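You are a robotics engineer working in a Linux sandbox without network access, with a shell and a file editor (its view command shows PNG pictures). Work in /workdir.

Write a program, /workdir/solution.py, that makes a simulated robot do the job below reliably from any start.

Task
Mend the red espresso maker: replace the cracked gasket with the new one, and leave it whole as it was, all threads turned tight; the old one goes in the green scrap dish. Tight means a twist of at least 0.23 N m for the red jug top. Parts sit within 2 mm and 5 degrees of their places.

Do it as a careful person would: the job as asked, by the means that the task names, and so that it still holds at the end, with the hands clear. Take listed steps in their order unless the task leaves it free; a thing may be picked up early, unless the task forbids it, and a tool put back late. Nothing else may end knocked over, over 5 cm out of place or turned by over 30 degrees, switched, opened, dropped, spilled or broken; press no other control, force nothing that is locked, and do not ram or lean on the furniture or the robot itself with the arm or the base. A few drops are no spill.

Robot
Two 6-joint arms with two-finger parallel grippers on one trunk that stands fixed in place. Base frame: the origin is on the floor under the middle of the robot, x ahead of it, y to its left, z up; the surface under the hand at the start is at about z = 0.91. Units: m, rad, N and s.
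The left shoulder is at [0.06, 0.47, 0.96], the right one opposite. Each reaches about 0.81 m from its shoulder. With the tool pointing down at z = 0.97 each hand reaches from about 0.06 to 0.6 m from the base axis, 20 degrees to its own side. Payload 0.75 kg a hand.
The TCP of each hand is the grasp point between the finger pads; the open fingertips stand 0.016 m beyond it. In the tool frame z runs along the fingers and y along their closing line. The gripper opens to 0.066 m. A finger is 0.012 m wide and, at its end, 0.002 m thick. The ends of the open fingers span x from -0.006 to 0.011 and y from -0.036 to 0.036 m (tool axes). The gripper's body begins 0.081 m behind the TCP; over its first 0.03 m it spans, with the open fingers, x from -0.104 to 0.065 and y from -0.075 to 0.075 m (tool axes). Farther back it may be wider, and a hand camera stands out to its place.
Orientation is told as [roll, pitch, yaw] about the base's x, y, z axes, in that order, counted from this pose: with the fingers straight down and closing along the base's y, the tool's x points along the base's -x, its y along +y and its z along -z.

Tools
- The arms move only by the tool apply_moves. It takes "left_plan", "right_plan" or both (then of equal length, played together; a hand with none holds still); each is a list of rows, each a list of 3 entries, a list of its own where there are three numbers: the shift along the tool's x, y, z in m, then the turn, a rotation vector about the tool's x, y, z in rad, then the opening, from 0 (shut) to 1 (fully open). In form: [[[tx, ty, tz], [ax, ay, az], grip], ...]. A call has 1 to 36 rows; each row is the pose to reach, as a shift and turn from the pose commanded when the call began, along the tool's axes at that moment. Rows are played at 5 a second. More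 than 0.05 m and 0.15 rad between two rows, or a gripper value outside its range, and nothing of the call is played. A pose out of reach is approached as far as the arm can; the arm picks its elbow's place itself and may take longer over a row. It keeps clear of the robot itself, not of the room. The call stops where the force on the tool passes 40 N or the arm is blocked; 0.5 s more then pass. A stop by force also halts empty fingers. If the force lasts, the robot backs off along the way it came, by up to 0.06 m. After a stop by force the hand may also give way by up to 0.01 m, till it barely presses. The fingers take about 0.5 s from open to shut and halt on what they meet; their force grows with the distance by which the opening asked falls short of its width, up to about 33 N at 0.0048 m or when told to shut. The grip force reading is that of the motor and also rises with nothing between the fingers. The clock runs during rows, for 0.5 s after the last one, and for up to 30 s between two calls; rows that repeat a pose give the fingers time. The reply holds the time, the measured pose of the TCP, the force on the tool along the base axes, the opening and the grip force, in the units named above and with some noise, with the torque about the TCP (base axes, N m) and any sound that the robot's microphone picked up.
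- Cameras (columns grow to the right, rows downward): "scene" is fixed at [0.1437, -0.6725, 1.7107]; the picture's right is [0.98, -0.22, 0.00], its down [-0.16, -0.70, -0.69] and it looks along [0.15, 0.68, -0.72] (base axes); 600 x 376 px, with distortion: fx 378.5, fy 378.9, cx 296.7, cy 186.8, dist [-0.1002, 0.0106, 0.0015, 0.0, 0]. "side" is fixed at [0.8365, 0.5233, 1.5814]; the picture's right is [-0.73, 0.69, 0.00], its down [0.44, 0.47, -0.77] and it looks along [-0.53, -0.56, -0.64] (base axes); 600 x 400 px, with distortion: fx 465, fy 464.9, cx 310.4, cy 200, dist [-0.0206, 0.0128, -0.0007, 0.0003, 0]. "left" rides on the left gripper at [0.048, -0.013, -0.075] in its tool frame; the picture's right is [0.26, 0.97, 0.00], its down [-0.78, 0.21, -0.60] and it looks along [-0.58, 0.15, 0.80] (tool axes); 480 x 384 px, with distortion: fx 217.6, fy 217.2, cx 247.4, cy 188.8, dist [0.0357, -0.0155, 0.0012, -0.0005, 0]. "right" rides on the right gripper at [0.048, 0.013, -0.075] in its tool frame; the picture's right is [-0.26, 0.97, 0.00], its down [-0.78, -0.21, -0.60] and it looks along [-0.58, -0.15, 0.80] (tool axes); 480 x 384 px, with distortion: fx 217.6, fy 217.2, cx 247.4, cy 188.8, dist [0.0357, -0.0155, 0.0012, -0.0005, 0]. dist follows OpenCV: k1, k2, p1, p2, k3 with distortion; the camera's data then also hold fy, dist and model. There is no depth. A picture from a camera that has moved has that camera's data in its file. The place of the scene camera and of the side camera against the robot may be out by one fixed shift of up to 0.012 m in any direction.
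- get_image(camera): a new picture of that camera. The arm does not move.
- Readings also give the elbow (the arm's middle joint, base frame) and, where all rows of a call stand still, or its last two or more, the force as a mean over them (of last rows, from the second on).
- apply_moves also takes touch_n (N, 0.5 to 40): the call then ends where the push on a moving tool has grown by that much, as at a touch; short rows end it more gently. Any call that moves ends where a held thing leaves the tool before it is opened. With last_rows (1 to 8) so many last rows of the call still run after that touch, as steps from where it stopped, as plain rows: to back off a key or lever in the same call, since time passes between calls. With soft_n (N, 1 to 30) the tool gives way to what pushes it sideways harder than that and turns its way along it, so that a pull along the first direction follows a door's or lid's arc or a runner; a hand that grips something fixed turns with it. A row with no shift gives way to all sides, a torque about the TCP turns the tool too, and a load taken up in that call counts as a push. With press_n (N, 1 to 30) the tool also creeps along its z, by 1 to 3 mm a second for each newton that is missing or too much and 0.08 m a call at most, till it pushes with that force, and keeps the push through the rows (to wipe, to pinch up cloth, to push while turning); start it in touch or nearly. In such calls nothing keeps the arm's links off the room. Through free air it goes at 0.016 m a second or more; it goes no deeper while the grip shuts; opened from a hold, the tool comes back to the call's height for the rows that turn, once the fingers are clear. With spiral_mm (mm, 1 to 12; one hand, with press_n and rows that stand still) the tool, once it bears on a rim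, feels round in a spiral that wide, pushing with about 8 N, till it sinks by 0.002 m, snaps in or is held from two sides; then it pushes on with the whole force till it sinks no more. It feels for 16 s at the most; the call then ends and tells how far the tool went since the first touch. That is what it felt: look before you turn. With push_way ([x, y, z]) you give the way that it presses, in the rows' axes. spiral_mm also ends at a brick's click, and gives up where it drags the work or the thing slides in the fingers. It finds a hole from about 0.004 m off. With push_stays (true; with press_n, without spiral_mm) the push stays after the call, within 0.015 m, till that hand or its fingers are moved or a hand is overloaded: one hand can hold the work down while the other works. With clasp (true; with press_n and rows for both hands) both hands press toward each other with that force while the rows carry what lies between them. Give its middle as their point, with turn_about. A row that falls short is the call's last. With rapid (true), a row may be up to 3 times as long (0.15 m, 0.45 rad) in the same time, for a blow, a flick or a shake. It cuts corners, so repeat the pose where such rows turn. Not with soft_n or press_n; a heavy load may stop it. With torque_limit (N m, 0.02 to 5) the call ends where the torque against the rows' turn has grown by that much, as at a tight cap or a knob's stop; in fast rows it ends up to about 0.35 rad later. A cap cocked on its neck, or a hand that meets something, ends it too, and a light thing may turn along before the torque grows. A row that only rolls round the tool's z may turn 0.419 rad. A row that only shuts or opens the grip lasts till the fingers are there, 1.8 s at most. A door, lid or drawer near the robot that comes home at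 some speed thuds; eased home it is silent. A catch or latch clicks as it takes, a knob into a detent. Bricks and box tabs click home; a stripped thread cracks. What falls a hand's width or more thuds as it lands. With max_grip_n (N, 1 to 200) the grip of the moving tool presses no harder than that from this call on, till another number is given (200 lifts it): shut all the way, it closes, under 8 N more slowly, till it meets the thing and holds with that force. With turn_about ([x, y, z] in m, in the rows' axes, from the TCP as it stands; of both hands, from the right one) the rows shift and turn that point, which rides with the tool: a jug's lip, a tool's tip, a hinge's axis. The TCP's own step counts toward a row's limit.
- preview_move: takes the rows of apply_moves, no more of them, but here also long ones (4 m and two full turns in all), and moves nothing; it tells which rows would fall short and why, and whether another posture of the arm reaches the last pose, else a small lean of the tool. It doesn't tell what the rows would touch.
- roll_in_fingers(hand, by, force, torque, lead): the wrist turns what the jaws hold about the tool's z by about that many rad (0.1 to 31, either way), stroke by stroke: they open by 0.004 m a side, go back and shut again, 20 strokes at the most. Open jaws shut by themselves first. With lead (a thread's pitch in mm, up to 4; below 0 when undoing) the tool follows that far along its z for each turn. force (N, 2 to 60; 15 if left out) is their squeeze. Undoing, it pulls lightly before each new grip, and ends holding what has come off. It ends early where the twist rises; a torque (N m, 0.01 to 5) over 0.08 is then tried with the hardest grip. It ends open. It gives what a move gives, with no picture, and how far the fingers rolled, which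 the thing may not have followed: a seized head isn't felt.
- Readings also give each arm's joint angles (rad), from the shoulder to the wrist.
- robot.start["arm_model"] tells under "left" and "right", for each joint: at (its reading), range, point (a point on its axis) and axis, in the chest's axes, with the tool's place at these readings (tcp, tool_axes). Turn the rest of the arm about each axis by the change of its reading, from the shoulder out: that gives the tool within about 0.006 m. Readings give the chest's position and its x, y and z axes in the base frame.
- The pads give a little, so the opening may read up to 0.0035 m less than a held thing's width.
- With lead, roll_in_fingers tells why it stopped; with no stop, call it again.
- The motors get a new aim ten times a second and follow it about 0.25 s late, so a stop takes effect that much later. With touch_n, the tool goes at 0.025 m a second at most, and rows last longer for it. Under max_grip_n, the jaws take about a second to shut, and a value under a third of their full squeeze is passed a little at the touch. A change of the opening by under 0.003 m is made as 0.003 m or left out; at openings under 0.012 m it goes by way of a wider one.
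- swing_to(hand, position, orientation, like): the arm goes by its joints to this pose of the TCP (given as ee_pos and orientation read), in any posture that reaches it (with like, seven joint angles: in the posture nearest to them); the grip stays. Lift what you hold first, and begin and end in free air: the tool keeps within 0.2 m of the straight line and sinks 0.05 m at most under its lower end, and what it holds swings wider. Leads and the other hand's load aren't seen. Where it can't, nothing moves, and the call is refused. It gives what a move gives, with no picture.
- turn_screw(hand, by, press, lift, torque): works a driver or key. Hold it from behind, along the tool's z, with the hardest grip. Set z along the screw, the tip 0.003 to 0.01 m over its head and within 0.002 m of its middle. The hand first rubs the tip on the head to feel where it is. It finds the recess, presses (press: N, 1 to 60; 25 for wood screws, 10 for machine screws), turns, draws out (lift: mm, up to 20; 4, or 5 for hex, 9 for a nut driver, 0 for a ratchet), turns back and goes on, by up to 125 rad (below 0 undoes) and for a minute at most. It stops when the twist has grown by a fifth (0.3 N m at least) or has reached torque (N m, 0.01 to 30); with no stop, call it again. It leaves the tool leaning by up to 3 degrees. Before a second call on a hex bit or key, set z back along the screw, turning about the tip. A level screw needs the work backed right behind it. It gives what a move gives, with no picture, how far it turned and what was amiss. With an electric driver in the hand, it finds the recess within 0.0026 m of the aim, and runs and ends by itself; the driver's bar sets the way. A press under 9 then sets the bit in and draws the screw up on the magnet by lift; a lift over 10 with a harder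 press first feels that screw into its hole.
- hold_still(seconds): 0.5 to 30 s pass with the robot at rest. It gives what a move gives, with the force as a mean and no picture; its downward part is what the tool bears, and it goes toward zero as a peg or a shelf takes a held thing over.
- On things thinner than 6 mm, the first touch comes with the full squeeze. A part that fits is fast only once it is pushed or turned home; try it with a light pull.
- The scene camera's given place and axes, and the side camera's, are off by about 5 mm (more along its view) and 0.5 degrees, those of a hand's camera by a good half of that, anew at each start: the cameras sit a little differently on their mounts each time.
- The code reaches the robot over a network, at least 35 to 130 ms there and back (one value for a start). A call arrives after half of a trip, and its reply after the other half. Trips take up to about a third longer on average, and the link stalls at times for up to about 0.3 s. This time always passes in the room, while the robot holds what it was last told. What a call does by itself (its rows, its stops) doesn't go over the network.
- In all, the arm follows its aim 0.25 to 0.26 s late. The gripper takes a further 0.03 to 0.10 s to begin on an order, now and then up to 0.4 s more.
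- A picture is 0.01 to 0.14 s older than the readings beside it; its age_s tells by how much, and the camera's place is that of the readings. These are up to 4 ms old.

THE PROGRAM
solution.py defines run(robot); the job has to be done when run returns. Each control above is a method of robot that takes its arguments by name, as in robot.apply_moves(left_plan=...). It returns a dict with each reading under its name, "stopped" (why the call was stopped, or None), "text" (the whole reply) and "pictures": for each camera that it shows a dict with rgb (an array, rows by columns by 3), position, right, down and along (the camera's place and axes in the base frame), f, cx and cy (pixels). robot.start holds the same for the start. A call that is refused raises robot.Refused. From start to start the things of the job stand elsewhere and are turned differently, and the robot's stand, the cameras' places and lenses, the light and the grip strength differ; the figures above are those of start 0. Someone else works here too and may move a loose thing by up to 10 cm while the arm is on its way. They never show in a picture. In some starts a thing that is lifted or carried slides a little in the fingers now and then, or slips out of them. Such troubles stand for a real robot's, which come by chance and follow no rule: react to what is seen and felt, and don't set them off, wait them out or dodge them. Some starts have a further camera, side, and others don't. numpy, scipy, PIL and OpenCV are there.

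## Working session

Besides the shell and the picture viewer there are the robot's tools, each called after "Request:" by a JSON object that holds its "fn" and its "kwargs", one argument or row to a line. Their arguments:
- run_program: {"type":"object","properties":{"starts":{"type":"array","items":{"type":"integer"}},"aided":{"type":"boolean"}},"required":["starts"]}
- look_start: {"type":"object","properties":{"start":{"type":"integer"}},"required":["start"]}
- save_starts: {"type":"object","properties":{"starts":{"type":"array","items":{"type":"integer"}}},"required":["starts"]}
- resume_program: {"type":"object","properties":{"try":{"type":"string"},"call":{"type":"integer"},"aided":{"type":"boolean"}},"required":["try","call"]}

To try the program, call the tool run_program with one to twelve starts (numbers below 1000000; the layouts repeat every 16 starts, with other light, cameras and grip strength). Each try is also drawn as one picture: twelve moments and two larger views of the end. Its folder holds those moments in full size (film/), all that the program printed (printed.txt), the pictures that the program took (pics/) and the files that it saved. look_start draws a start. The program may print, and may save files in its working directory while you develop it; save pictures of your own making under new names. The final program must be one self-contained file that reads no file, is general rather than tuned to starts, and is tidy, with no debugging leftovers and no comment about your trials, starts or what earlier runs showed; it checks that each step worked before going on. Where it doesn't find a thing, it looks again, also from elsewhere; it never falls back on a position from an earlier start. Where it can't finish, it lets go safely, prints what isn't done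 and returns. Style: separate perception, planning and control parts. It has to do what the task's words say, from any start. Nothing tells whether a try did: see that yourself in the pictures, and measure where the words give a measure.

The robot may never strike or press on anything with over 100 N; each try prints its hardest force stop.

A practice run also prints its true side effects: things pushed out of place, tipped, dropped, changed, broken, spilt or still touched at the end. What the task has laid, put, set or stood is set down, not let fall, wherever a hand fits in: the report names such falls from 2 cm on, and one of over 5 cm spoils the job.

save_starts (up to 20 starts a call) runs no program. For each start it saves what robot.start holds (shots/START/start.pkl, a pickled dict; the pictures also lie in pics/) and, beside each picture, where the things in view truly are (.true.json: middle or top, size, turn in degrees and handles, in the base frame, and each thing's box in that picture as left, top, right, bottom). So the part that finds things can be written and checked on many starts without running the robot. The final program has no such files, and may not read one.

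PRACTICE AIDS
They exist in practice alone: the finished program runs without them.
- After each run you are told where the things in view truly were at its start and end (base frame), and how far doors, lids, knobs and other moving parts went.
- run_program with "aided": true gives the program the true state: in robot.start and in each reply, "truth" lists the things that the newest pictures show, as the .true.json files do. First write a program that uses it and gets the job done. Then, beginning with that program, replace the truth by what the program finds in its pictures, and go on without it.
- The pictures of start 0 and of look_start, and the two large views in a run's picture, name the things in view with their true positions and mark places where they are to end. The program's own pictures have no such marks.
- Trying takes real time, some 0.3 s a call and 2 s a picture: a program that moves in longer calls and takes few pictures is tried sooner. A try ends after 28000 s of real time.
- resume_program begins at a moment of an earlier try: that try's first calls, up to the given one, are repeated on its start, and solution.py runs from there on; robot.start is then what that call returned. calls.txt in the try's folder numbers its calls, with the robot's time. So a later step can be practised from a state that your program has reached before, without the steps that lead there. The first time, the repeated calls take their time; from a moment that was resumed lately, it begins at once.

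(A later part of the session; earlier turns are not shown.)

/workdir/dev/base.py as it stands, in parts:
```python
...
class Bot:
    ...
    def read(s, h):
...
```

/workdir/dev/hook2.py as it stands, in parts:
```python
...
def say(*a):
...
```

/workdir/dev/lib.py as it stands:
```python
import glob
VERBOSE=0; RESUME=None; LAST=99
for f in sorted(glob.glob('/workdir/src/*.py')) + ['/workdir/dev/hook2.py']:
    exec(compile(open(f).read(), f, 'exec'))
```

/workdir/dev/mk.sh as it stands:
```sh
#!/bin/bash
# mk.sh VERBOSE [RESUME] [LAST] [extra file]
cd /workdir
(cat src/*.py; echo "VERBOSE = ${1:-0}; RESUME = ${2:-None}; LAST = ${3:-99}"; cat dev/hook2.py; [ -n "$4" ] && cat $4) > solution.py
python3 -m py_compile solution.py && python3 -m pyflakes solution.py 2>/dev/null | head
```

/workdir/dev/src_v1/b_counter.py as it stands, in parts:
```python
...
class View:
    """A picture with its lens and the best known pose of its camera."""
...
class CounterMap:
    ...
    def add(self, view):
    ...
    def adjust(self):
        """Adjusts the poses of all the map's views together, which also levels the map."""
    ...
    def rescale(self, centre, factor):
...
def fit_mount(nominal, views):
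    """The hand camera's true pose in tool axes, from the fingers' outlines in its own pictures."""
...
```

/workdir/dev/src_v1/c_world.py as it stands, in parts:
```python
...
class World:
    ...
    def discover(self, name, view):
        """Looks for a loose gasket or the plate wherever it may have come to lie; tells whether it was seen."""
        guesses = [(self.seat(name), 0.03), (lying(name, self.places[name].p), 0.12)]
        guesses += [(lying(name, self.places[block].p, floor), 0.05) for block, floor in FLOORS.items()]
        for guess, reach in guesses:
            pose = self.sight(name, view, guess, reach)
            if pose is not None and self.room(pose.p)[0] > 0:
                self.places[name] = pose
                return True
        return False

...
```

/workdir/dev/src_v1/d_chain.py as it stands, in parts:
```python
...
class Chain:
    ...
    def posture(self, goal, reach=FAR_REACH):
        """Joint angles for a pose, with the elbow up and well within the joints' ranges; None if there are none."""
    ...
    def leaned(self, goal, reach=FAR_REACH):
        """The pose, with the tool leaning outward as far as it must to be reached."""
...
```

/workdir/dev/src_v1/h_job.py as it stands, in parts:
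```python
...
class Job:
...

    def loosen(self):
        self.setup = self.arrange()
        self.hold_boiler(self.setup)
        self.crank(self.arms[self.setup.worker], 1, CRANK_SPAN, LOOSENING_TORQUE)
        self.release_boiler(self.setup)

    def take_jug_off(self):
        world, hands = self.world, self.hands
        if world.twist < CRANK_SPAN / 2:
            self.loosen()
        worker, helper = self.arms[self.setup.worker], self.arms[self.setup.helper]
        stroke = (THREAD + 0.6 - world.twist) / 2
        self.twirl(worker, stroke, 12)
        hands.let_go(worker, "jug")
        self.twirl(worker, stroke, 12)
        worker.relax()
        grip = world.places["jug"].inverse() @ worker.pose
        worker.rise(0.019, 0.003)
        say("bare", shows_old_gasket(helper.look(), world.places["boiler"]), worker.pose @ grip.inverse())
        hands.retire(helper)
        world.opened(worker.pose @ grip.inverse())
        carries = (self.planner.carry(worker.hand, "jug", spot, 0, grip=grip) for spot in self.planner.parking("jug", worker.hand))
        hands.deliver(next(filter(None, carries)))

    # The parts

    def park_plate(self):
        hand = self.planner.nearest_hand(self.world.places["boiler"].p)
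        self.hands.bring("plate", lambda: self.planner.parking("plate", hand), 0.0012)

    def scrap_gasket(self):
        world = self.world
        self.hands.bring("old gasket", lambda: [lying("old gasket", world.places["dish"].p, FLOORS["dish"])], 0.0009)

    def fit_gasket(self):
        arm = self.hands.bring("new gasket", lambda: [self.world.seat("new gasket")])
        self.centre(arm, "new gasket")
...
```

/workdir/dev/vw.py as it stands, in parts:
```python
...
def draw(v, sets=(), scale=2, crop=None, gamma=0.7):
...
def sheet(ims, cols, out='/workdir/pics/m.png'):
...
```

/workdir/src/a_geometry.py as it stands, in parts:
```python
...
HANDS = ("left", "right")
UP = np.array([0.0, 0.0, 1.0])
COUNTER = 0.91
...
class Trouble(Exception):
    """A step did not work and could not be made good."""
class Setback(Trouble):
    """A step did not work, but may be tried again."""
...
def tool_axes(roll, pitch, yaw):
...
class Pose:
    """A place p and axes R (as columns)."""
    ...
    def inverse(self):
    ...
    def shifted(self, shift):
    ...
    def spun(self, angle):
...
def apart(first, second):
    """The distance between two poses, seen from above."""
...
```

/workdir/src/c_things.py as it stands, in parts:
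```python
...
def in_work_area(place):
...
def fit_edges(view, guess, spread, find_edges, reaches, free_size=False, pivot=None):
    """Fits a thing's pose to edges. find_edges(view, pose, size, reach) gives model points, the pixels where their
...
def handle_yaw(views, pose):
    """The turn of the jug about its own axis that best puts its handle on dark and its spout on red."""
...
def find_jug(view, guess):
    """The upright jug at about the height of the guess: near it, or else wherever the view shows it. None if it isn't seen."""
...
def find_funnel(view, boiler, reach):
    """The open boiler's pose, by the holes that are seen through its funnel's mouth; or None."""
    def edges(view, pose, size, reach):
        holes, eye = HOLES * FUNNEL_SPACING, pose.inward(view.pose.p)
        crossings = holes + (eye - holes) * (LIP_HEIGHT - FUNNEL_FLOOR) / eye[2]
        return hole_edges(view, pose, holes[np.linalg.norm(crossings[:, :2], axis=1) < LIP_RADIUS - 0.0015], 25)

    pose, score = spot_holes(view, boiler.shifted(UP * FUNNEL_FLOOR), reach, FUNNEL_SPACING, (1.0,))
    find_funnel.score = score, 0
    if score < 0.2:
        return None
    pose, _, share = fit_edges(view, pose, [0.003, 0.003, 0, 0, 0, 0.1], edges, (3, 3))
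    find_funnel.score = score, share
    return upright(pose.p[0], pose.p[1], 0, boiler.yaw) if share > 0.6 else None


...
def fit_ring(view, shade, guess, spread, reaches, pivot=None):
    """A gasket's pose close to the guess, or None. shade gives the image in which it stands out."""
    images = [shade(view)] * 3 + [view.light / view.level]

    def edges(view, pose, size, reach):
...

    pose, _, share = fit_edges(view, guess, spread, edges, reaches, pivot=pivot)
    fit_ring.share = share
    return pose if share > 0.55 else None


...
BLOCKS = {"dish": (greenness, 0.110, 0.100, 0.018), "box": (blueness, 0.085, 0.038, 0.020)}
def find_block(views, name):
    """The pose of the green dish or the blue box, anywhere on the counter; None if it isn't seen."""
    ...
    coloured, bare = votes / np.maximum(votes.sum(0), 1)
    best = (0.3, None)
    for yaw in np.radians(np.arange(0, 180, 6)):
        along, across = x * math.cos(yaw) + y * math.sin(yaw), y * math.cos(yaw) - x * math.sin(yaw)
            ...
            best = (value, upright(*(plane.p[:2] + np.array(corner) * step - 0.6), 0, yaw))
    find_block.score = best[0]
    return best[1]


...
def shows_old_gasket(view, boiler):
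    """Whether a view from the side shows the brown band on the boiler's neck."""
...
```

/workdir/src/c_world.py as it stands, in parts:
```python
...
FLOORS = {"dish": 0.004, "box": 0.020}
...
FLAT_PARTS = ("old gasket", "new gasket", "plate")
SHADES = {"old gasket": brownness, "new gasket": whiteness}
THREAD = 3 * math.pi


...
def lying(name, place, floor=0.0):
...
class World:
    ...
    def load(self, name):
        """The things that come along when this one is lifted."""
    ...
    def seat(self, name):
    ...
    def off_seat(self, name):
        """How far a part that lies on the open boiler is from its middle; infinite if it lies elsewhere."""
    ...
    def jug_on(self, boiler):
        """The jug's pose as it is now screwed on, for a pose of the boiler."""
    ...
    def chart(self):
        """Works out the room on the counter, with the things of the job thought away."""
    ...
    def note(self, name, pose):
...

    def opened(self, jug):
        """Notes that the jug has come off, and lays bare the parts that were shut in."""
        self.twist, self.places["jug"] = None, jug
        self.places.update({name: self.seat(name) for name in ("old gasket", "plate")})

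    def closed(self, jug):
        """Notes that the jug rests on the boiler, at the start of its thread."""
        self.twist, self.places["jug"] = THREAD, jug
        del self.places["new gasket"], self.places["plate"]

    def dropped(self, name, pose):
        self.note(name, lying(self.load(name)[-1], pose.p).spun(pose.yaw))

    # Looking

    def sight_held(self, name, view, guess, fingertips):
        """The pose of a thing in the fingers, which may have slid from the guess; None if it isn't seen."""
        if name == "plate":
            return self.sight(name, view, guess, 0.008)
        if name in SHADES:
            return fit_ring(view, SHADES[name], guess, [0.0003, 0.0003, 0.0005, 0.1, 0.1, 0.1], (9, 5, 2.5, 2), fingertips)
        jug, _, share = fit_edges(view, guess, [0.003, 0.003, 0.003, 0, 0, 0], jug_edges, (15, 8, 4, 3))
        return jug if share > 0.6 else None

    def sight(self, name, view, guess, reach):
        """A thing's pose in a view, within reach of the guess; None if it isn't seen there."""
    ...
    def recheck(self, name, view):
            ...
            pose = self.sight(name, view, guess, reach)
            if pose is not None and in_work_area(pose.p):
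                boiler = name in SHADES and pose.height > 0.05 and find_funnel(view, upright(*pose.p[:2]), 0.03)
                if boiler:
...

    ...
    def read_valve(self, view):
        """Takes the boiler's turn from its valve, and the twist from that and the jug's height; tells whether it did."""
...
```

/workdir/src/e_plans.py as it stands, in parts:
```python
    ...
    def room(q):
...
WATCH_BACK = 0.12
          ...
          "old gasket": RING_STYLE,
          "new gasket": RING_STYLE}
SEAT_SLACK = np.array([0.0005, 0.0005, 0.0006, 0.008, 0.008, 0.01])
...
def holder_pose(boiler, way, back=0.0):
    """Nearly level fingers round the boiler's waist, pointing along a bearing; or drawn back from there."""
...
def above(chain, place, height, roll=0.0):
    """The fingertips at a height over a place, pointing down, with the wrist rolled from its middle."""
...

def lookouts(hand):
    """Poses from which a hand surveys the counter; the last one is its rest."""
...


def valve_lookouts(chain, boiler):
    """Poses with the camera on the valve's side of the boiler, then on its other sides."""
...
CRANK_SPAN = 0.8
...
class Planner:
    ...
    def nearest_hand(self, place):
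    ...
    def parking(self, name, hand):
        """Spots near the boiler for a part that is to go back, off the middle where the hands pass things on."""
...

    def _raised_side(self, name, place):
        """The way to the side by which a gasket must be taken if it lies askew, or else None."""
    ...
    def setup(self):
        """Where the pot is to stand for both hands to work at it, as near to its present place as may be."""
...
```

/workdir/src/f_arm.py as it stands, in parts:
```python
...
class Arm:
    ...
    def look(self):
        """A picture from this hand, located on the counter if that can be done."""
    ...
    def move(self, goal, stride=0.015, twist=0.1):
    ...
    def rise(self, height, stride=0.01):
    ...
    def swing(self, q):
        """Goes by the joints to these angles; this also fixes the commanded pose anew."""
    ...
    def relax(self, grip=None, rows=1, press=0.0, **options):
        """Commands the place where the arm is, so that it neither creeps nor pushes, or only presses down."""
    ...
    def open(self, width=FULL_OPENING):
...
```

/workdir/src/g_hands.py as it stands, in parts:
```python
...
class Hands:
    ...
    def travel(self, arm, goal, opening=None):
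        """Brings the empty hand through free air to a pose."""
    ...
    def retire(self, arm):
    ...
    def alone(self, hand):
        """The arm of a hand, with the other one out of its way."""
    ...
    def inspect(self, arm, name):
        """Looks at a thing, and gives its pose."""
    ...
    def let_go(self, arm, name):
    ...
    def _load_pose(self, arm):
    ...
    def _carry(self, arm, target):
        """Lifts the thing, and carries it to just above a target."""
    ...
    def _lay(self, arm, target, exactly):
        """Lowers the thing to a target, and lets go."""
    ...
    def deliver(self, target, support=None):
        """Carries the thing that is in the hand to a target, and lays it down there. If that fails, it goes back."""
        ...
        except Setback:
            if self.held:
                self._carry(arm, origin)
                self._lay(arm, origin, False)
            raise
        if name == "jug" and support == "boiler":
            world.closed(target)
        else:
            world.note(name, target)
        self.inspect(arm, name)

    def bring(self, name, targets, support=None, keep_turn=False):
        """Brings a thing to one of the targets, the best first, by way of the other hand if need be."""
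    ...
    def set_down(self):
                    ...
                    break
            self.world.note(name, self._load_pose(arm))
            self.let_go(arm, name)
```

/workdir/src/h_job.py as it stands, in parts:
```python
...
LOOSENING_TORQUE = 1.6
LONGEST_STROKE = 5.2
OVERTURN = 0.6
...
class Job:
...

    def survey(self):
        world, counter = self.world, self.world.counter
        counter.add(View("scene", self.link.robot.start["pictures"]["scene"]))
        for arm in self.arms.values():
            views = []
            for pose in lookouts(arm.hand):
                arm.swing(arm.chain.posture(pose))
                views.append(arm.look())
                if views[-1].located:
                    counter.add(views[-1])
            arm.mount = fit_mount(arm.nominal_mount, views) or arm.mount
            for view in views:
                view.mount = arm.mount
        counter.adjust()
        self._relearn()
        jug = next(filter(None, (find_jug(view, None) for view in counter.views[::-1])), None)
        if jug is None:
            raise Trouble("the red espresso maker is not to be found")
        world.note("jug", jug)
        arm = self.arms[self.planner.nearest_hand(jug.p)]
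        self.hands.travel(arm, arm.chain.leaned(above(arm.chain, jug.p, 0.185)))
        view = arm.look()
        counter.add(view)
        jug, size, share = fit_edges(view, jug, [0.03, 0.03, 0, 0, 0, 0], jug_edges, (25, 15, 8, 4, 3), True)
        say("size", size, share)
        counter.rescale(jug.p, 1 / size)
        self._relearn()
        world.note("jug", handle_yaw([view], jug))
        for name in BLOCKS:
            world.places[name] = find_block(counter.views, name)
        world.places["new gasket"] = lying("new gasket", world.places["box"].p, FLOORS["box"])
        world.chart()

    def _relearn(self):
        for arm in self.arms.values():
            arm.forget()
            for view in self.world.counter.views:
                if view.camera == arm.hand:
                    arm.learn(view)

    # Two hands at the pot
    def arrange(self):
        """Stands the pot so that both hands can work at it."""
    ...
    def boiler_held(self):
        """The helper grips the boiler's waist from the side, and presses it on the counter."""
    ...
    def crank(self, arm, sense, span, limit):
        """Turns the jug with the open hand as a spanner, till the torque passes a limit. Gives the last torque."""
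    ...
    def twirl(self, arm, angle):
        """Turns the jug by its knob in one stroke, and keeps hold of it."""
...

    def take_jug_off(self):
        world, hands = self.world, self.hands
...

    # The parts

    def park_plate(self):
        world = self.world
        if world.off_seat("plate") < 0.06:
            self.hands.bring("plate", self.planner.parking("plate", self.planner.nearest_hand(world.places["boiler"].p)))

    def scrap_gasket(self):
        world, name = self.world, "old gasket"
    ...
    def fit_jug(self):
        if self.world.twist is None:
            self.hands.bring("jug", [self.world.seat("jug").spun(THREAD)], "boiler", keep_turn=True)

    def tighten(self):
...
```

```bash
cd /workdir; python3 - <<'E'
p='src/c_things.py'; s=open(p).read()
s=s.replace("    best = (0.3, None)\n    for yaw in np.radians(np.arange(0, 180, 6)):","    best = (0.4, None)\n    for yaw in np.radians(np.arange(0, 180, 6)):").replace("    find_block.score = best[0]\n","")
s=s.replace("    find_funnel.score = score, 0\n","").replace("    find_funnel.score = score, share\n","").replace("    fit_ring.share = share\n","")
open(p,'w').write(s)

p='src/c_world.py'; s=open(p).read()
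s=s.replace("""            if pose is not None and in_work_area(pose.p):
""","""            if pose is not None and self.room(pose.p)[0] > 0:
""")
s=s.replace('''        self.twist, self.places["jug"] = THREAD, jug
        del self.places["new gasket"], self.places["plate"]

    def dropped(self, name, pose):
        self.note(name, lying(self.load(name)[-1], pose.p).spun(pose.yaw))
''','''        for name in FLAT_PARTS:
            if self.off_seat(name) < 0.015:
                del self.places[name]
        self.twist, self.places["jug"] = THREAD + (jug.yaw - self.places["boiler"].yaw - THREAD) % (2 * math.pi), jug

    def dropped(self, name, pose):
        """Notes where a thing that has left the fingers has most likely come to lie."""
        if self.load(name) == ["jug"] and apart(pose, self.places["boiler"]) < 0.01:
            self.closed(self.seat(name).spun(pose.yaw - self.places["boiler"].yaw))
        else:
            self.note(name, lying(self.load(name)[-1], pose.p).spun(pose.yaw))
''')
s=s.replace('''    # Looking

''','''    # Looking

    def discover(self, name):
        """Looks for a large thing in all the views of the map; tells whether it was seen."""
        views = self.counter.views
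        sightings = [find_block(views, name)] if name in BLOCKS else (find_jug(view, None) for view in views[::-1])
        pose = next(filter(None, sightings), None)
        if pose is not None:
            self.note(name, pose)
        return pose is not None

''')
s=s.replace("THREAD = 3 * math.pi\n","THREAD = 3 * math.pi\n")
open(p,'w').write(s)

p='src/e_plans.py'; s=open(p).read()
old=s[s.index('def lookouts(hand):'):s.index('def valve_lookouts')]
new='''# Where the left hand looks from, as x, y, yaw: for the survey, whose last is its rest, and for things not yet found.
LOOKOUTS = ((0.25, 0.28, 0.1), (0.27, 0.14, 0.6), (0.25, 0.45, 0.15))
FURTHER_LOOKOUTS = ((0.36, 0.12, 0.6), (0.40, 0.30, 0.2), (0.40, 0.48, 0.0), (0.30, 0.36, 0.7))


def lookouts(hand, places=LOOKOUTS):
    side = 1 if hand == "left" else -1
    return [Pose([x, side * y, COUNTER + 0.225], tool_axes(0, 0, -side * yaw)) for x, y, yaw in places]


'''
s=s.replace(old,new)
open(p,'w').write(s)

p='src/h_job.py'; s=open(p).read()
old=s[s.index('    def survey(self):'):s.index('    def _relearn(self):')]
new='''    def survey(self):
        world = self.world
        if not world.counter.views:
            self.map_counter()
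        self.discover("jug")
        self.scale_map()
        for name in BLOCKS:
            self.discover(name)
        world.note("new gasket", lying("new gasket", world.places["box"].p, FLOORS["box"]))
        world.chart()

    def map_counter(self):
        counter = self.world.counter
        counter.add(View("scene", self.link.robot.start["pictures"]["scene"]))
        for arm in self.arms.values():
            views = []
            for pose in lookouts(arm.hand):
                arm.swing(arm.chain.posture(pose))
                views.append(arm.look())
                if views[-1].located:
                    counter.add(views[-1])
            arm.mount = fit_mount(arm.nominal_mount, views) or arm.mount
            for view in views:
                view.mount = arm.mount
        counter.adjust()
        self._relearn()

    def discover(self, name):
        """Finds a thing in the pictures so far, or else in more pictures from other places."""
        further = [(hand, pose) for hand in HANDS for pose in lookouts(hand, FURTHER_LOOKOUTS)]
        while not self.world.discover(name):
            if not further:
                raise Trouble(f"the {name} is not to be found")
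            hand, pose = further.pop(0)
            arm = self.hands.alone(hand)
            self.hands.travel(arm, arm.chain.leaned(pose))
            view = arm.look()
            if view.located:
                self.world.counter.add(view)

    def scale_map(self):
        """Takes the map's scale from the jug's known size in a close view."""
        world = self.world
        for roll in (0.0, 0.5, -0.5, 1.0):
            jug = world.places["jug"]
            arm = self.hands.alone(self.planner.nearest_hand(jug.p))
            self.hands.travel(arm, arm.chain.leaned(above(arm.chain, jug.p, 0.185, roll)))
            view = arm.look()
            seen, size, share = fit_edges(view, jug, [0.03, 0.03, 0, 0, 0, 0], jug_edges, (25, 15, 8, 4, 3), True)
            say("size", size, share)
            if view.located and share > 0.6 and apart(seen, jug) < 0.02:
                world.counter.add(view)
                world.counter.rescale(seen.p, 1 / size)
                self._relearn()
                world.note("jug", handle_yaw([view], seen))
                return
            world.note("jug", find_jug(view, jug) or jug)
        raise Trouble("the red espresso maker can't be seen from near")

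'''
s=s.replace(old,new)
old=s[s.index('    def take_jug_off(self):'):s.index('    # The parts')]
new='''    def loosen(self):
        if self.world.twist < CRANK_SPAN / 2:
            self.arrange()
            with self.boiler_held():
                self.crank(self.arms[self.setup.worker], 1, CRANK_SPAN, LOOSENING_TORQUE)
        if self.world.twist < CRANK_SPAN / 2:
            raise Setback("the jug does not come loose")

    def take_jug_off(self):
        """Screws the jug off by its knob, while the helper watches whether the boiler stays behind; then stands it aside."""
        world, hands = self.world, self.hands
        if world.twist is None:
            return
        self.loosen()
        if apart(world.places["boiler"], self.setup.boiler) > 0.02:
            self.arrange()
        worker, helper = self.arms[self.setup.worker], self.arms[self.setup.helper]
        hands.travel(helper, holder_pose(world.places["boiler"], self.setup.way, WATCH_BACK))
        if THREAD + OVERTURN - world.twist > LONGEST_STROKE:
            self.twirl(worker, (THREAD + OVERTURN - world.twist) / 2)
            hands.let_go(worker, "jug")
        self.twirl(worker, max(OVERTURN, THREAD + OVERTURN - world.twist))
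        worker.relax()
        standing = worker.pose
        hands.held = hands.held._replace(grip=world.places["jug"].inverse() @ standing)
        worker.rise(0.019, 0.003)
        if not shows_old_gasket(helper.look(), world.places["boiler"]):
            worker.move(standing.shifted(UP * -0.002), 0.003)
            hands.let_go(worker, "jug")
            self.read_valve(worker)
            raise Setback("the jug does not come off")
        world.opened()
        hands.retire(helper)
        hands.deliver(self.planner.jug_stand(hands.held))

'''
s=s.replace(old,new)
s=s.replace('''        if self.world.twist is None:
            self.hands.bring("jug", [self.world.seat("jug").spun(THREAD)], "boiler", keep_turn=True)
''','''        world = self.world
        if world.twist is None:
            self.read_valve(self.hands.alone(self.planner.nearest_hand(world.places["boiler"].p)))
            self.hands.bring("jug", [world.seat("jug").spun(THREAD + OVERTURN)], "boiler", keep_turn=True)
''')
open(p,'w').write(s)

p='src/c_world.py'; s=open(p).read()
s=s.replace('''    def opened(self, jug):
        """Notes that the jug has come off, and lays bare the parts that were shut in."""
        self.twist, self.places["jug"] = None, jug
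''','''    def opened(self):
        """Notes that the jug has come off, and lays bare the parts that were shut in."""
        self.twist = None
''')
open(p,'w').write(s)

p='src/e_plans.py'; s=open(p).read()
s=s.replace('''    def _raised_side(self''','''    def jug_stand(self, held):
        """Where to stand the jug, which is in the hand already."""
        for spot in self.parking("jug", held.hand):
            carry = self.carry(held.hand, "jug", spot, grip=held.grip)
            if carry:
                return carry.target
        raise Trouble("there is no place to stand the jug")

    def _raised_side(self''')
open(p,'w').write(s)

p='src/g_hands.py'; s=open(p).read()
s=s.replace('''            if self.held:
                self._carry(arm, origin)
                self._lay(arm, origin, False)
            raise
        if name == "jug" and support == "boiler":
            world.closed(target)
        else:
            world.note(name, target)
        self.inspect(arm, name)
''','''            if self.held:
                self._carry(arm, origin)
                self._lay(arm, origin, False)
                world.put(name, origin)
            raise
        world.put(name, target)
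        self.inspect(arm, name)
''')
s=s.replace("            self.world.note(name, self._load_pose(arm))\n            self.let_go(arm, name)","            self.world.put(name, self._load_pose(arm))\n            self.let_go(arm, name)")
open(p,'w').write(s)

p='src/c_world.py'; s=open(p).read()
old=s[s.index('    def closed(self, jug):'):s.index('    # Looking')]
new='''    def put(self, name, pose):
        """Notes that a thing has been let go. A jug that stands on the boiler is at the start of its thread."""
        boiler = self.places["boiler"]
        if self.load(name) == ["jug"] and apart(pose, boiler) < 0.015:
            for part in FLAT_PARTS:
                if self.off_seat(part) < 0.015:
                    del self.places[part]
            self.twist = THREAD + (pose.yaw - boiler.yaw - THREAD) % (2 * math.pi)
            self.places["jug"] = self.jug_on(boiler)
        else:
            self.note(name, pose)

    def dropped(self, name, pose):
        self.put(name, lying(self.load(name)[-1], pose.p).spun(pose.yaw))

'''
s=s.replace(old,new)
open(p,'w').write(s)
E
cat > dev/x3.py <<'E'
_fetch = fetch
def fetch(f):
    job = _fetch(f); w = job.world
    w.discover('box'); w.note("new gasket", lying("new gasket", w.places["box"].p, FLOORS["box"]))
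    keep = dict(w.places); w.places['boiler'] = w.home; w.places.pop('plate'); w.chart(); w.places = keep
    return job
E
dev/mk.sh 1 '("035",4)' 99 dev/x3.py
```

```text
(no output)
```

Request:
{"fn": "resume_program", "kwargs": {
  "try": "035_start0",
  "call": 189,
  "aided": true
}}

```text
start 0: the program ran to its end; ended at 369 s after 70 calls; force stops 0; side effects: none; picture: runs/036_start0/film.png
truly, at the start (base frame, m): two-cup boiler middle [0.379, 0.115, 0.939], turned -136.0 degrees; new gasket middle [0.442, -0.023, 0.932], turned -96.0 degrees; red jug top middle [0.387, 0.123, 1.013], turned -136.0 degrees; scrap top [0.485, 0.299, 0.914], turned 148.0 degrees; green scrap dish middle [0.485, 0.299, 0.919], turned 148.0 degrees; spares box middle [0.442, -0.023, 0.92], turned -96.0 degrees; kitchen scale tare button middle [0.664, 0.185, 0.929], slid to -0.0 (shut 0.0, open 0.002)
truly, at the end (base frame, m): two-cup boiler middle [0.374, 0.119, 0.939], turned -144.0 degrees; two-cup funnel middle [0.376, 0.119, 0.944], turned -145.0 degrees; new gasket middle [0.444, -0.022, 0.932], turned -94.0 degrees; filter plate middle [0.364, 0.369, 0.913], turned -99.0 degrees; red jug top middle [0.36, 0.245, 0.963], turned -77.0 degrees; cracked gasket middle [0.483, 0.299, 0.916], turned -119.0 degrees; scrap top [0.485, 0.299, 0.914], turned 148.0 degrees; spares box middle [0.443, -0.022, 0.92], turned -96.0 degrees; saucer middle [0.68, -0.09, 0.918], turned -90.0 degrees; top cutlery unit drawer middle [0.54, -0.148, 0.78], slid to 0.0 (shut 0.0, open 0.475); saucer middle [0.7, 0.05, 0.918], turned -90.0 degrees; kitchen scale tare button middle [0.664, 0.185, 0.929], slid to -0.0 (shut 0.0, open 0.002); green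 scrap dish middle [0.485, 0.299, 0.919], turned 148.0 degrees; espresso cup middle [0.645, -0.27, 0.938], turned 150.0 degrees; pantry cupboard drawer middle [0.54, 0.285, 0.781], slid to 0.0 (shut 0.0, open 0.475); teaspoon middle [0.73, -0.175, 0.917], turned 5.0 degrees
truly, parts that move: kitchen scale tare button slides from 0 (shut) to 2 (open) mm: -0 at the start, -0 to -0 on the way, -0 at the end; pantry cupboard drawer slides from 0 (shut) to 475 (open) mm: 0 at the start, 0 to 0 on the way, 0 at the end; top cutlery unit drawer slides from 0 (shut) to 475 (open) mm: 0 at the start, 0 to 0 on the way, 0 at the end
g
210    shut 0.0036
212 SETBACK the fingers did not close rightly on the new gasket
212 carry new gasket left True (378.1 126.0 h62.5 t0.0 y33)
214    recheck new gasket True (444.7 -16.7 h23.6 t0.0 y-0) T [0.443, -0.023, 0.932] y-94.0 t0 [0.93, 0.933]
216    settle True 1 [ 0.4  0.7 -0.8] mm [-0.1  0.2  0.1] deg
217    recheck new gasket True (444.7 -16.4 h23.9 t0.0 y-0) T [0.443, -0.023, 0.932] y-94.0 t0 [0.93, 0.933]
221    settle True 4 [0.1 0.4 0.3] mm [-0.1  0.  -0.1] deg
222    shut 0.0036
224 SETBACK the fingers did not close rightly on the new gasket
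224 carry new gasket left True (378.1 126.0 h62.5 t0.0 y33)
226    recheck new gasket True (444.8 -16.6 h23.6 t0.0 y-0) T [0.443, -0.023, 0.932] y-94.0 t0 [0.93, 0.933]
229    settle True 2 [ 0.7 -1.1 -0.3] mm [-0.4  0.5  0.3] deg
230    recheck new gasket True (444.8 -16.4 h23.7 t0.0 y-0) T [0.443, -0.023, 0.932] y-94.0 t0 [0.93, 0.933]
231    settle True 1 [0.5 0.4 0.4] mm [-0.5  0.7  0. ] deg
232    shut 0.0036
234 SETBACK the fingers did not close rightly on the new gasket
234 carry new gasket left True (378.1 126.0 h62.5 t0.0 y33)
236    recheck new gasket True (445.6 -16.7 h23.6 t0.0 y-0) T [0.444, -0.023, 0.932] y-93.0 t0 [0.93, 0.933]
238    settle True 1 [-0.2 -0.  -1. ] mm [ 0.2 -0.3  0.3] deg
239    recheck new gasket True (445.6 -16.5 h23.8 t0.0 y-0) T [0.444, -0.023, 0.932] y-93.0 t0 [0.93, 0.933]
243    settle True 4 [ 0.4 -0.3 -0.2] mm [0.6 0.3 0.3] deg
244    shut 0.0036
246 SETBACK the fingers did not close rightly on the new gasket
246 carry new gasket left True (378.1 126.0 h62.5 t0.0 y33)
248    recheck new gasket True (446.2 -16.5 h22.5 t3.5 y-0) T [0.445, -0.022, 0.932] y-93.0 t0 [0.93, 0.933]
250    settle True 1 [ 1.7  0.7 -0.5] mm [0.3 0.2 0.3] deg
251    recheck new gasket True (446.2 -16.0 h24.2 t0.0 y-0) T [0.445, -0.022, 0.932] y-93.0 t0 [0.93, 0.933]
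256    settle True 5 [ 0.6 -0.4 -0.2] mm [ 0.7 -0.8  0. ] deg
257    shut 0.0037
259 SETBACK the fingers did not close rightly on the new gasket
259 == TROUBLE the fingers did not close rightly on the new gasket
  File "solution.py", line 2270, in fit
    self.hands.bring(name, [world.seat(name)], "boiler")
    ~~~~~~~~~~~~~~~~^^^^^^^^^^^^^^^^^^^^^^^^^^^^^^^^^^^^
  File "solution.py", line 2020, in bring
    self.take(self.alone(carry.hand), name, carry.grip)
    ~~~~~~~~~^^^^^^^^^^^^^^^^^^^^^^^^^^^^^^^^^^^^^^^^^^
  File "solution.py", line 1880, in take
    raise Setback(f"the fingers did not close rightly on the {name}")
```

```bash
cd /workdir; sed -i 's/"new gasket": RING_STYLE}/"new gasket": RING_STYLE._replace(widths=(0.0029, 0.0052))}/' src/e_plans.py; dev/mk.sh 1 '("035",4)' 99 dev/x3.py
```

```text
(no output)
```

Request:
{"fn": "resume_program", "kwargs": {
  "try": "035_start0",
  "call": 189,
  "aided": true
}}

```text
start 0: the program ran to its end; ended at 533 s after 186 calls; force stops 0; side effects: none; picture: runs/037_start0/film.png
truly, at the start (base frame, m): two-cup boiler middle [0.379, 0.115, 0.939], turned -136.0 degrees; new gasket middle [0.442, -0.023, 0.932], turned -96.0 degrees; red jug top middle [0.387, 0.123, 1.013], turned -136.0 degrees; scrap top [0.485, 0.299, 0.914], turned 148.0 degrees; green scrap dish middle [0.485, 0.299, 0.919], turned 148.0 degrees; spares box middle [0.442, -0.023, 0.92], turned -96.0 degrees; kitchen scale tare button middle [0.664, 0.185, 0.929], slid to -0.0 (shut 0.0, open 0.002)
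truly, at the end (base frame, m): two-cup boiler middle [0.375, 0.126, 0.939], turned 153.0 degrees; two-cup funnel middle [0.376, 0.126, 0.944], turned 154.0 degrees; new gasket middle [0.376, 0.126, 0.971], turned -125.0 degrees; filter plate middle [0.376, 0.126, 0.974], turned 157.0 degrees; red jug top middle [0.386, 0.131, 1.013], turned -154.0 degrees; cracked gasket middle [0.483, 0.299, 0.916], turned -119.0 degrees; scrap top [0.485, 0.299, 0.914], turned 148.0 degrees; green scrap dish middle [0.485, 0.299, 0.919], turned 148.0 degrees; spares box middle [0.442, -0.023, 0.92], turned -96.0 degrees; kitchen scale tare button middle [0.664, 0.185, 0.929], slid to -0.0 (shut 0.0, open 0.002); pantry cupboard drawer middle [0.54, 0.285, 0.781], slid to 0.0 (shut 0.0, open 0.475); saucer middle [0.7, 0.05, 0.918], turned -90.0 degrees; kitchen scale middle [0.75, 0.24, 0.919], turned -90.0 degrees; saucer middle [0.68, -0.09, 0.918], turned -90.0 degrees
truly, parts that move: kitchen scale tare button slides from 0 (shut) to 2 (open) mm: -0 at the start, -0 to -0 on the way, -0 at the end; pantry cupboard drawer slides from 0 (shut) to 475 (open) mm: 0 at the start, 0 to 0 on the way, 0 at the end; top cutlery unit drawer slides from 0 (shut) to 475 (open) mm: 0 at the start, 0 to 0 on the way, 0 at the end
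325    shut 0.0150
326 twirl -0.3060 0.1425 -0.0005
330    recheck jug True (378.9 128.4 h-0.7 t0.0 y59) T [0.382, 0.133, 1.013] y-121.0 t0 [0.96, 1.067]
330 valve (378.9 128.4 h0.0 t0.0 y6) 53.4042
330 SETBACK the jug does not screw down
333    recheck jug True (378.2 130.1 h0.4 t0.0 y57) T [0.382, 0.133, 1.013] y-121.0 t0 [0.96, 1.067]
335    settle True 1 [-1.2  0.1  0.9] mm [ 0.   0.1 -0.1] deg
336    recheck jug True (378.1 130.1 h0.8 t0.0 y57) T [0.382, 0.133, 1.013] y-121.0 t0 [0.96, 1.067]
338    settle True 2 [ 0.5 -0.  -0.9] mm [ 0.1  0.3 -0. ] deg
339    shut 0.0151
340 twirl -0.3212 0.1664 -0.0005
345    recheck jug True (378.0 129.9 h-0.8 t0.0 y43) T [0.383, 0.132, 1.013] y-136.0 t0 [0.96, 1.067]
345 valve (378.0 129.9 h0.0 t0.0 y-9) 52.0770
345 SETBACK the jug does not screw down
348    recheck jug True (377.5 131.5 h0.4 t0.0 y43) T [0.383, 0.132, 1.013] y-136.0 t0 [0.96, 1.067]
350    settle True 1 [-0.7 -0.   1.4] mm [0.1 0.  0.1] deg
351    recheck jug True (377.4 131.5 h0.8 t0.0 y45) T [0.383, 0.132, 1.013] y-136.0 t0 [0.96, 1.067]
354    settle True 3 [-0.5 -0.2  0.5] mm [ 0.2 -0.2 -0.2] deg
355    shut 0.0151
356 twirl -0.2980 0.1636 -0.0002
361    recheck jug True (378.6 130.2 h-1.3 t0.0 y32) T [0.385, 0.131, 1.013] y-149.0 t0 [0.96, 1.067]
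361 valve (378.6 130.2 h0.0 t0.0 y-20) 51.5309
361 SETBACK the jug does not screw down
364    recheck jug True (377.7 132.5 h0.4 t0.0 y30) T [0.385, 0.131, 1.013] y-149.0 t0 [0.96, 1.067]
366    settle True 1 [-0.9  0.4 -1.7] mm [0.1 0.  0. ] deg
367    recheck jug True (377.6 132.4 h0.7 t0.0 y30) T [0.385, 0.131, 1.013] y-149.0 t0 [0.96, 1.067]
368    settle True 1 [-0.6  0.2 -0.2] mm [-0.  -0.2  0. ] deg
369    shut 0.0150
370 twirl -0.2885 0.1404 -0.0008
375    recheck jug True (377.7 130.6 h-1.1 t0.0 y27) T [0.386, 0.131, 1.013] y-154.0 t0 [0.96, 1.067]
375 valve (377.7 130.6 h0.0 t0.0 y-26) 53.0118
375 SETBACK the jug does not screw down
375 == TROUBLE the jug does not screw down
  File "solution.py", line 2443, in run
    say('== STEP', k, what, 'pics', ROBOT.pics, '%.0fs' % (time.time() - t0), 'clock', job.link.readings['clock']); save(job, 'state%d.pkl' % k); job.persist(step)
                                                                                                                                                  ~~~~~~~~~~~^^^^^^
  File "solution.py", line 2327, in persist
    return step()
  File "solution.py", line 2308, in tighten
    raise Setback("the jug does not screw down")
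```

```bash
cd /workdir; cut -c1-190 runs/037*/printed.txt | grep -v 'settle True' | head -120
```

```text
189 == STEP 4 fit the new gasket pics 0 2s clock 272.9000
189 carry new gasket left True (378.1 126.0 h62.5 t0.0 y33)
192    recheck new gasket True (443.6 -17.0 h22.3 t3.6 y-0) T [0.442, -0.023, 0.932] y-96.0 t0 [0.93, 0.933]
197    recheck new gasket True (443.6 -16.5 h24.1 t0.0 y-0) T [0.442, -0.023, 0.932] y-96.0 t0 [0.93, 0.933]
200    shut 0.0036
202    held new gasket (376.5 128.8 h85.6 t0.8 y36) guess (375.4 128.7 h85.9 t0.2 y34) T [0.375, 0.122, 0.993] y-60.0 t0 [0.991, 0.995]
202    recheck boiler True (377.6 125.5 h0.0 t0.0 y18) T [0.374, 0.119, 0.939] y-144.0 t0 [0.91, 0.968]
205    held new gasket (376.6 126.1 h66.9 t1.1 y33) guess (376.5 126.3 h67.1 t0.4 y33) T [0.375, 0.119, 0.975] y-63.0 t1 [0.972, 0.977]
213    recheck new gasket True (379.2 124.2 h55.2 t10.2 y33) T [0.376, 0.119, 0.971] y-63.0 t0 [0.969, 0.973]
217    recheck new gasket True (378.3 125.0 h62.3 t0.0 y33) T [0.376, 0.119, 0.971] y-63.0 t0 [0.969, 0.973]
217 SETBACK the new gasket has moved
217 == STEP 5 put the filter plate back pics 6 87s clock 311.2000
217 carry plate left True (377.8 125.4 h64.4 t0.0 y18)
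221    recheck plate True (367.2 377.2 h3.3 t0.1 y60) T [0.364, 0.369, 0.913] y-99.0 t0 [0.91, 0.915]
224    recheck plate True (367.3 377.2 h3.2 t0.0 y60) T [0.364, 0.369, 0.913] y-99.0 t0 [0.91, 0.915]
226    shut 0.0553
229    held plate (407.8 117.0 h82.2 t0.7 y18) guess (408.0 117.4 h81.9 t0.3 y18) T [0.406, 0.11, 0.991] y-141.0 t1 [0.988, 0.994]
229    recheck boiler True (377.6 126.3 h0.0 t0.0 y18) T [0.374, 0.119, 0.939] y-144.0 t0 [0.91, 0.968]
233    held plate (378.2 124.8 h68.1 t0.2 y18) guess (378.2 124.8 h68.1 t0.2 y18) T [0.376, 0.118, 0.977] y-141.0 t0 [0.974, 0.98]
239    recheck plate True (378.2 126.0 h64.9 t0.2 y18) T [0.376, 0.119, 0.974] y-141.0 t0 [0.971, 0.977]
242    recheck plate True (378.3 125.9 h64.7 t0.2 y18) T [0.376, 0.119, 0.974] y-141.0 t0 [0.971, 0.977]
246    shut 0.0564
246 centre 0.0564
251    recheck plate True (377.8 125.9 h64.8 t0.0 y18) T [0.376, 0.119, 0.974] y-141.0 t0 [0.971, 0.977]
255    shut 0.0564
255 centre 0.0564
258    recheck plate True (377.7 126.1 h64.9 t0.1 y18) T [0.376, 0.119, 0.974] y-141.0 t0 [0.971, 0.977]
258 == STEP 6 put the jug back pics 14 207s clock 371.4000
260 valve (377.7 126.1 h0.0 t0.0 y34) None
260 carry jug left True (377.7 126.1 h6.0 t0.0 y-112)
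263    recheck jug True (365.6 241.1 h-49.3 t0.0 y101) T [0.36, 0.245, 0.963] y-77.0 t0 [0.91, 1.017]
266    recheck jug True (365.5 241.2 h-49.1 t0.0 y103) T [0.36, 0.245, 0.963] y-77.0 t0 [0.91, 1.017]
268    shut 0.0151
271    held jug (375.2 126.9 h28.0 t0.8 y-111) guess (375.2 127.1 h27.5 t0.8 y-111) T [0.37, 0.109, 1.039] y69.0 t1 [0.984, 1.093]
276    held jug (377.9 126.6 h18.3 t0.2 y-111) guess (377.9 126.5 h18.8 t0.2 y-111) T [0.372, 0.109, 1.029] y69.0 t0 [0.975, 1.083]
284    held jug (378.7 124.8 h7.6 t0.9 y-112) guess (378.8 124.7 h7.6 t0.9 y-112) T [0.372, 0.109, 1.019] y68.0 t0 [0.965, 1.073]
284 jug height 0.0016
287    recheck jug True (378.1 126.0 h7.0 t0.0 y-136) T [0.372, 0.109, 1.019] y68.0 t0 [0.966, 1.073]
287 == STEP 7 screw the jug tight pics 21 290s clock 413.5000
289    recheck jug True (378.0 126.0 h7.2 t0.0 y-138) T [0.372, 0.109, 1.019] y68.0 t0 [0.966, 1.073]
292    recheck jug True (378.0 126.0 h7.1 t0.0 y-134) T [0.372, 0.109, 1.019] y68.0 t0 [0.966, 1.073]
296    shut 0.0150
297 twirl -4.7070 0.0979 -0.0034
303    recheck jug True (377.7 128.1 h4.2 t0.0 y-19) T [0.386, 0.117, 1.016] y159.0 t0 [0.963, 1.07]
303 SETBACK the jug has moved
305    recheck jug True (377.7 128.1 h4.1 t0.0 y-19) T [0.386, 0.117, 1.016] y159.0 t0 [0.963, 1.07]
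308    recheck jug True (377.5 128.1 h4.2 t0.0 y-19) T [0.386, 0.117, 1.016] y159.0 t0 [0.963, 1.07]
310    shut 0.0150
311 twirl -4.7070 0.2309 -0.0033
316    recheck jug True (378.7 128.2 h-0.7 t0.0 y71) T [0.379, 0.133, 1.013] y-109.0 t0 [0.96, 1.067]
316 valve (378.7 128.2 h0.0 t0.0 y18) 52.5348
316 SETBACK the jug does not screw down
318    recheck jug True (377.7 129.1 h0.5 t0.0 y69) T [0.379, 0.133, 1.013] y-109.0 t0 [0.96, 1.067]
321    recheck jug True (377.8 129.0 h0.8 t0.0 y71) T [0.379, 0.133, 1.013] y-109.0 t0 [0.96, 1.067]
325    shut 0.0150
326 twirl -0.3060 0.1425 -0.0005
330    recheck jug True (378.9 128.4 h-0.7 t0.0 y59) T [0.382, 0.133, 1.013] y-121.0 t0 [0.96, 1.067]
330 valve (378.9 128.4 h0.0 t0.0 y6) 53.4042
330 SETBACK the jug does not screw down
333    recheck jug True (378.2 130.1 h0.4 t0.0 y57) T [0.382, 0.133, 1.013] y-121.0 t0 [0.96, 1.067]
336    recheck jug True (378.1 130.1 h0.8 t0.0 y57) T [0.382, 0.133, 1.013] y-121.0 t0 [0.96, 1.067]
339    shut 0.0151
340 twirl -0.3212 0.1664 -0.0005
345    recheck jug True (378.0 129.9 h-0.8 t0.0 y43) T [0.383, 0.132, 1.013] y-136.0 t0 [0.96, 1.067]
345 valve (378.0 129.9 h0.0 t0.0 y-9) 52.0770
345 SETBACK the jug does not screw down
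348    recheck jug True (377.5 131.5 h0.4 t0.0 y43) T [0.383, 0.132, 1.013] y-136.0 t0 [0.96, 1.067]
351    recheck jug True (377.4 131.5 h0.8 t0.0 y45) T [0.383, 0.132, 1.013] y-136.0 t0 [0.96, 1.067]
355    shut 0.0151
356 twirl -0.2980 0.1636 -0.0002
361    recheck jug True (378.6 130.2 h-1.3 t0.0 y32) T [0.385, 0.131, 1.013] y-149.0 t0 [0.96, 1.067]
361 valve (378.6 130.2 h0.0 t0.0 y-20) 51.5309
361 SETBACK the jug does not screw down
364    recheck jug True (377.7 132.5 h0.4 t0.0 y30) T [0.385, 0.131, 1.013] y-149.0 t0 [0.96, 1.067]
367    recheck jug True (377.6 132.4 h0.7 t0.0 y30) T [0.385, 0.131, 1.013] y-149.0 t0 [0.96, 1.067]
369    shut 0.0150
370 twirl -0.2885 0.1404 -0.0008
375    recheck jug True (377.7 130.6 h-1.1 t0.0 y27) T [0.386, 0.131, 1.013] y-154.0 t0 [0.96, 1.067]
375 valve (377.7 130.6 h0.0 t0.0 y-26) 53.0118
375 SETBACK the jug does not screw down
375 == TROUBLE the jug does not screw down
  File "solution.py", line 2443, in run
    say('== STEP', k, what, 'pics', ROBOT.pics, '%.0fs' % (time.time() - t0), 'clock', job.link.readings['clock']); save(job, 'state%d.pkl' % k); job.persist(step)
                                                                                                                                                  ~~~~~~~~~~~^^^^^^
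  File "solution.py", line 2327, in persist
    return step()
  File "solution.py", line 2308, in tighten
    raise Setback("the jug does not screw down")
```

```bash
cd /workdir; cat > dev/v2.py <<'E'
exec(open('/workdir/dev/vw.py').read())
vs={v.n:v for v in views('037')}
ims=[]
for n in (192,205,213,217):
    c=np.array([0.378,0.1255,COUNTER+.0625]) if n>192 else np.array([0.4436,-0.0167,COUNTER+.0235])
    ims.append(draw(vs[n],scale=2.5,crop=(c,240),gamma=1))
ims+=[draw(vs[n],scale=1) for n in (260,287,289,292)]
sheet(ims,4)
E
python3 dev/v2.py
```

```text
(no output)
```

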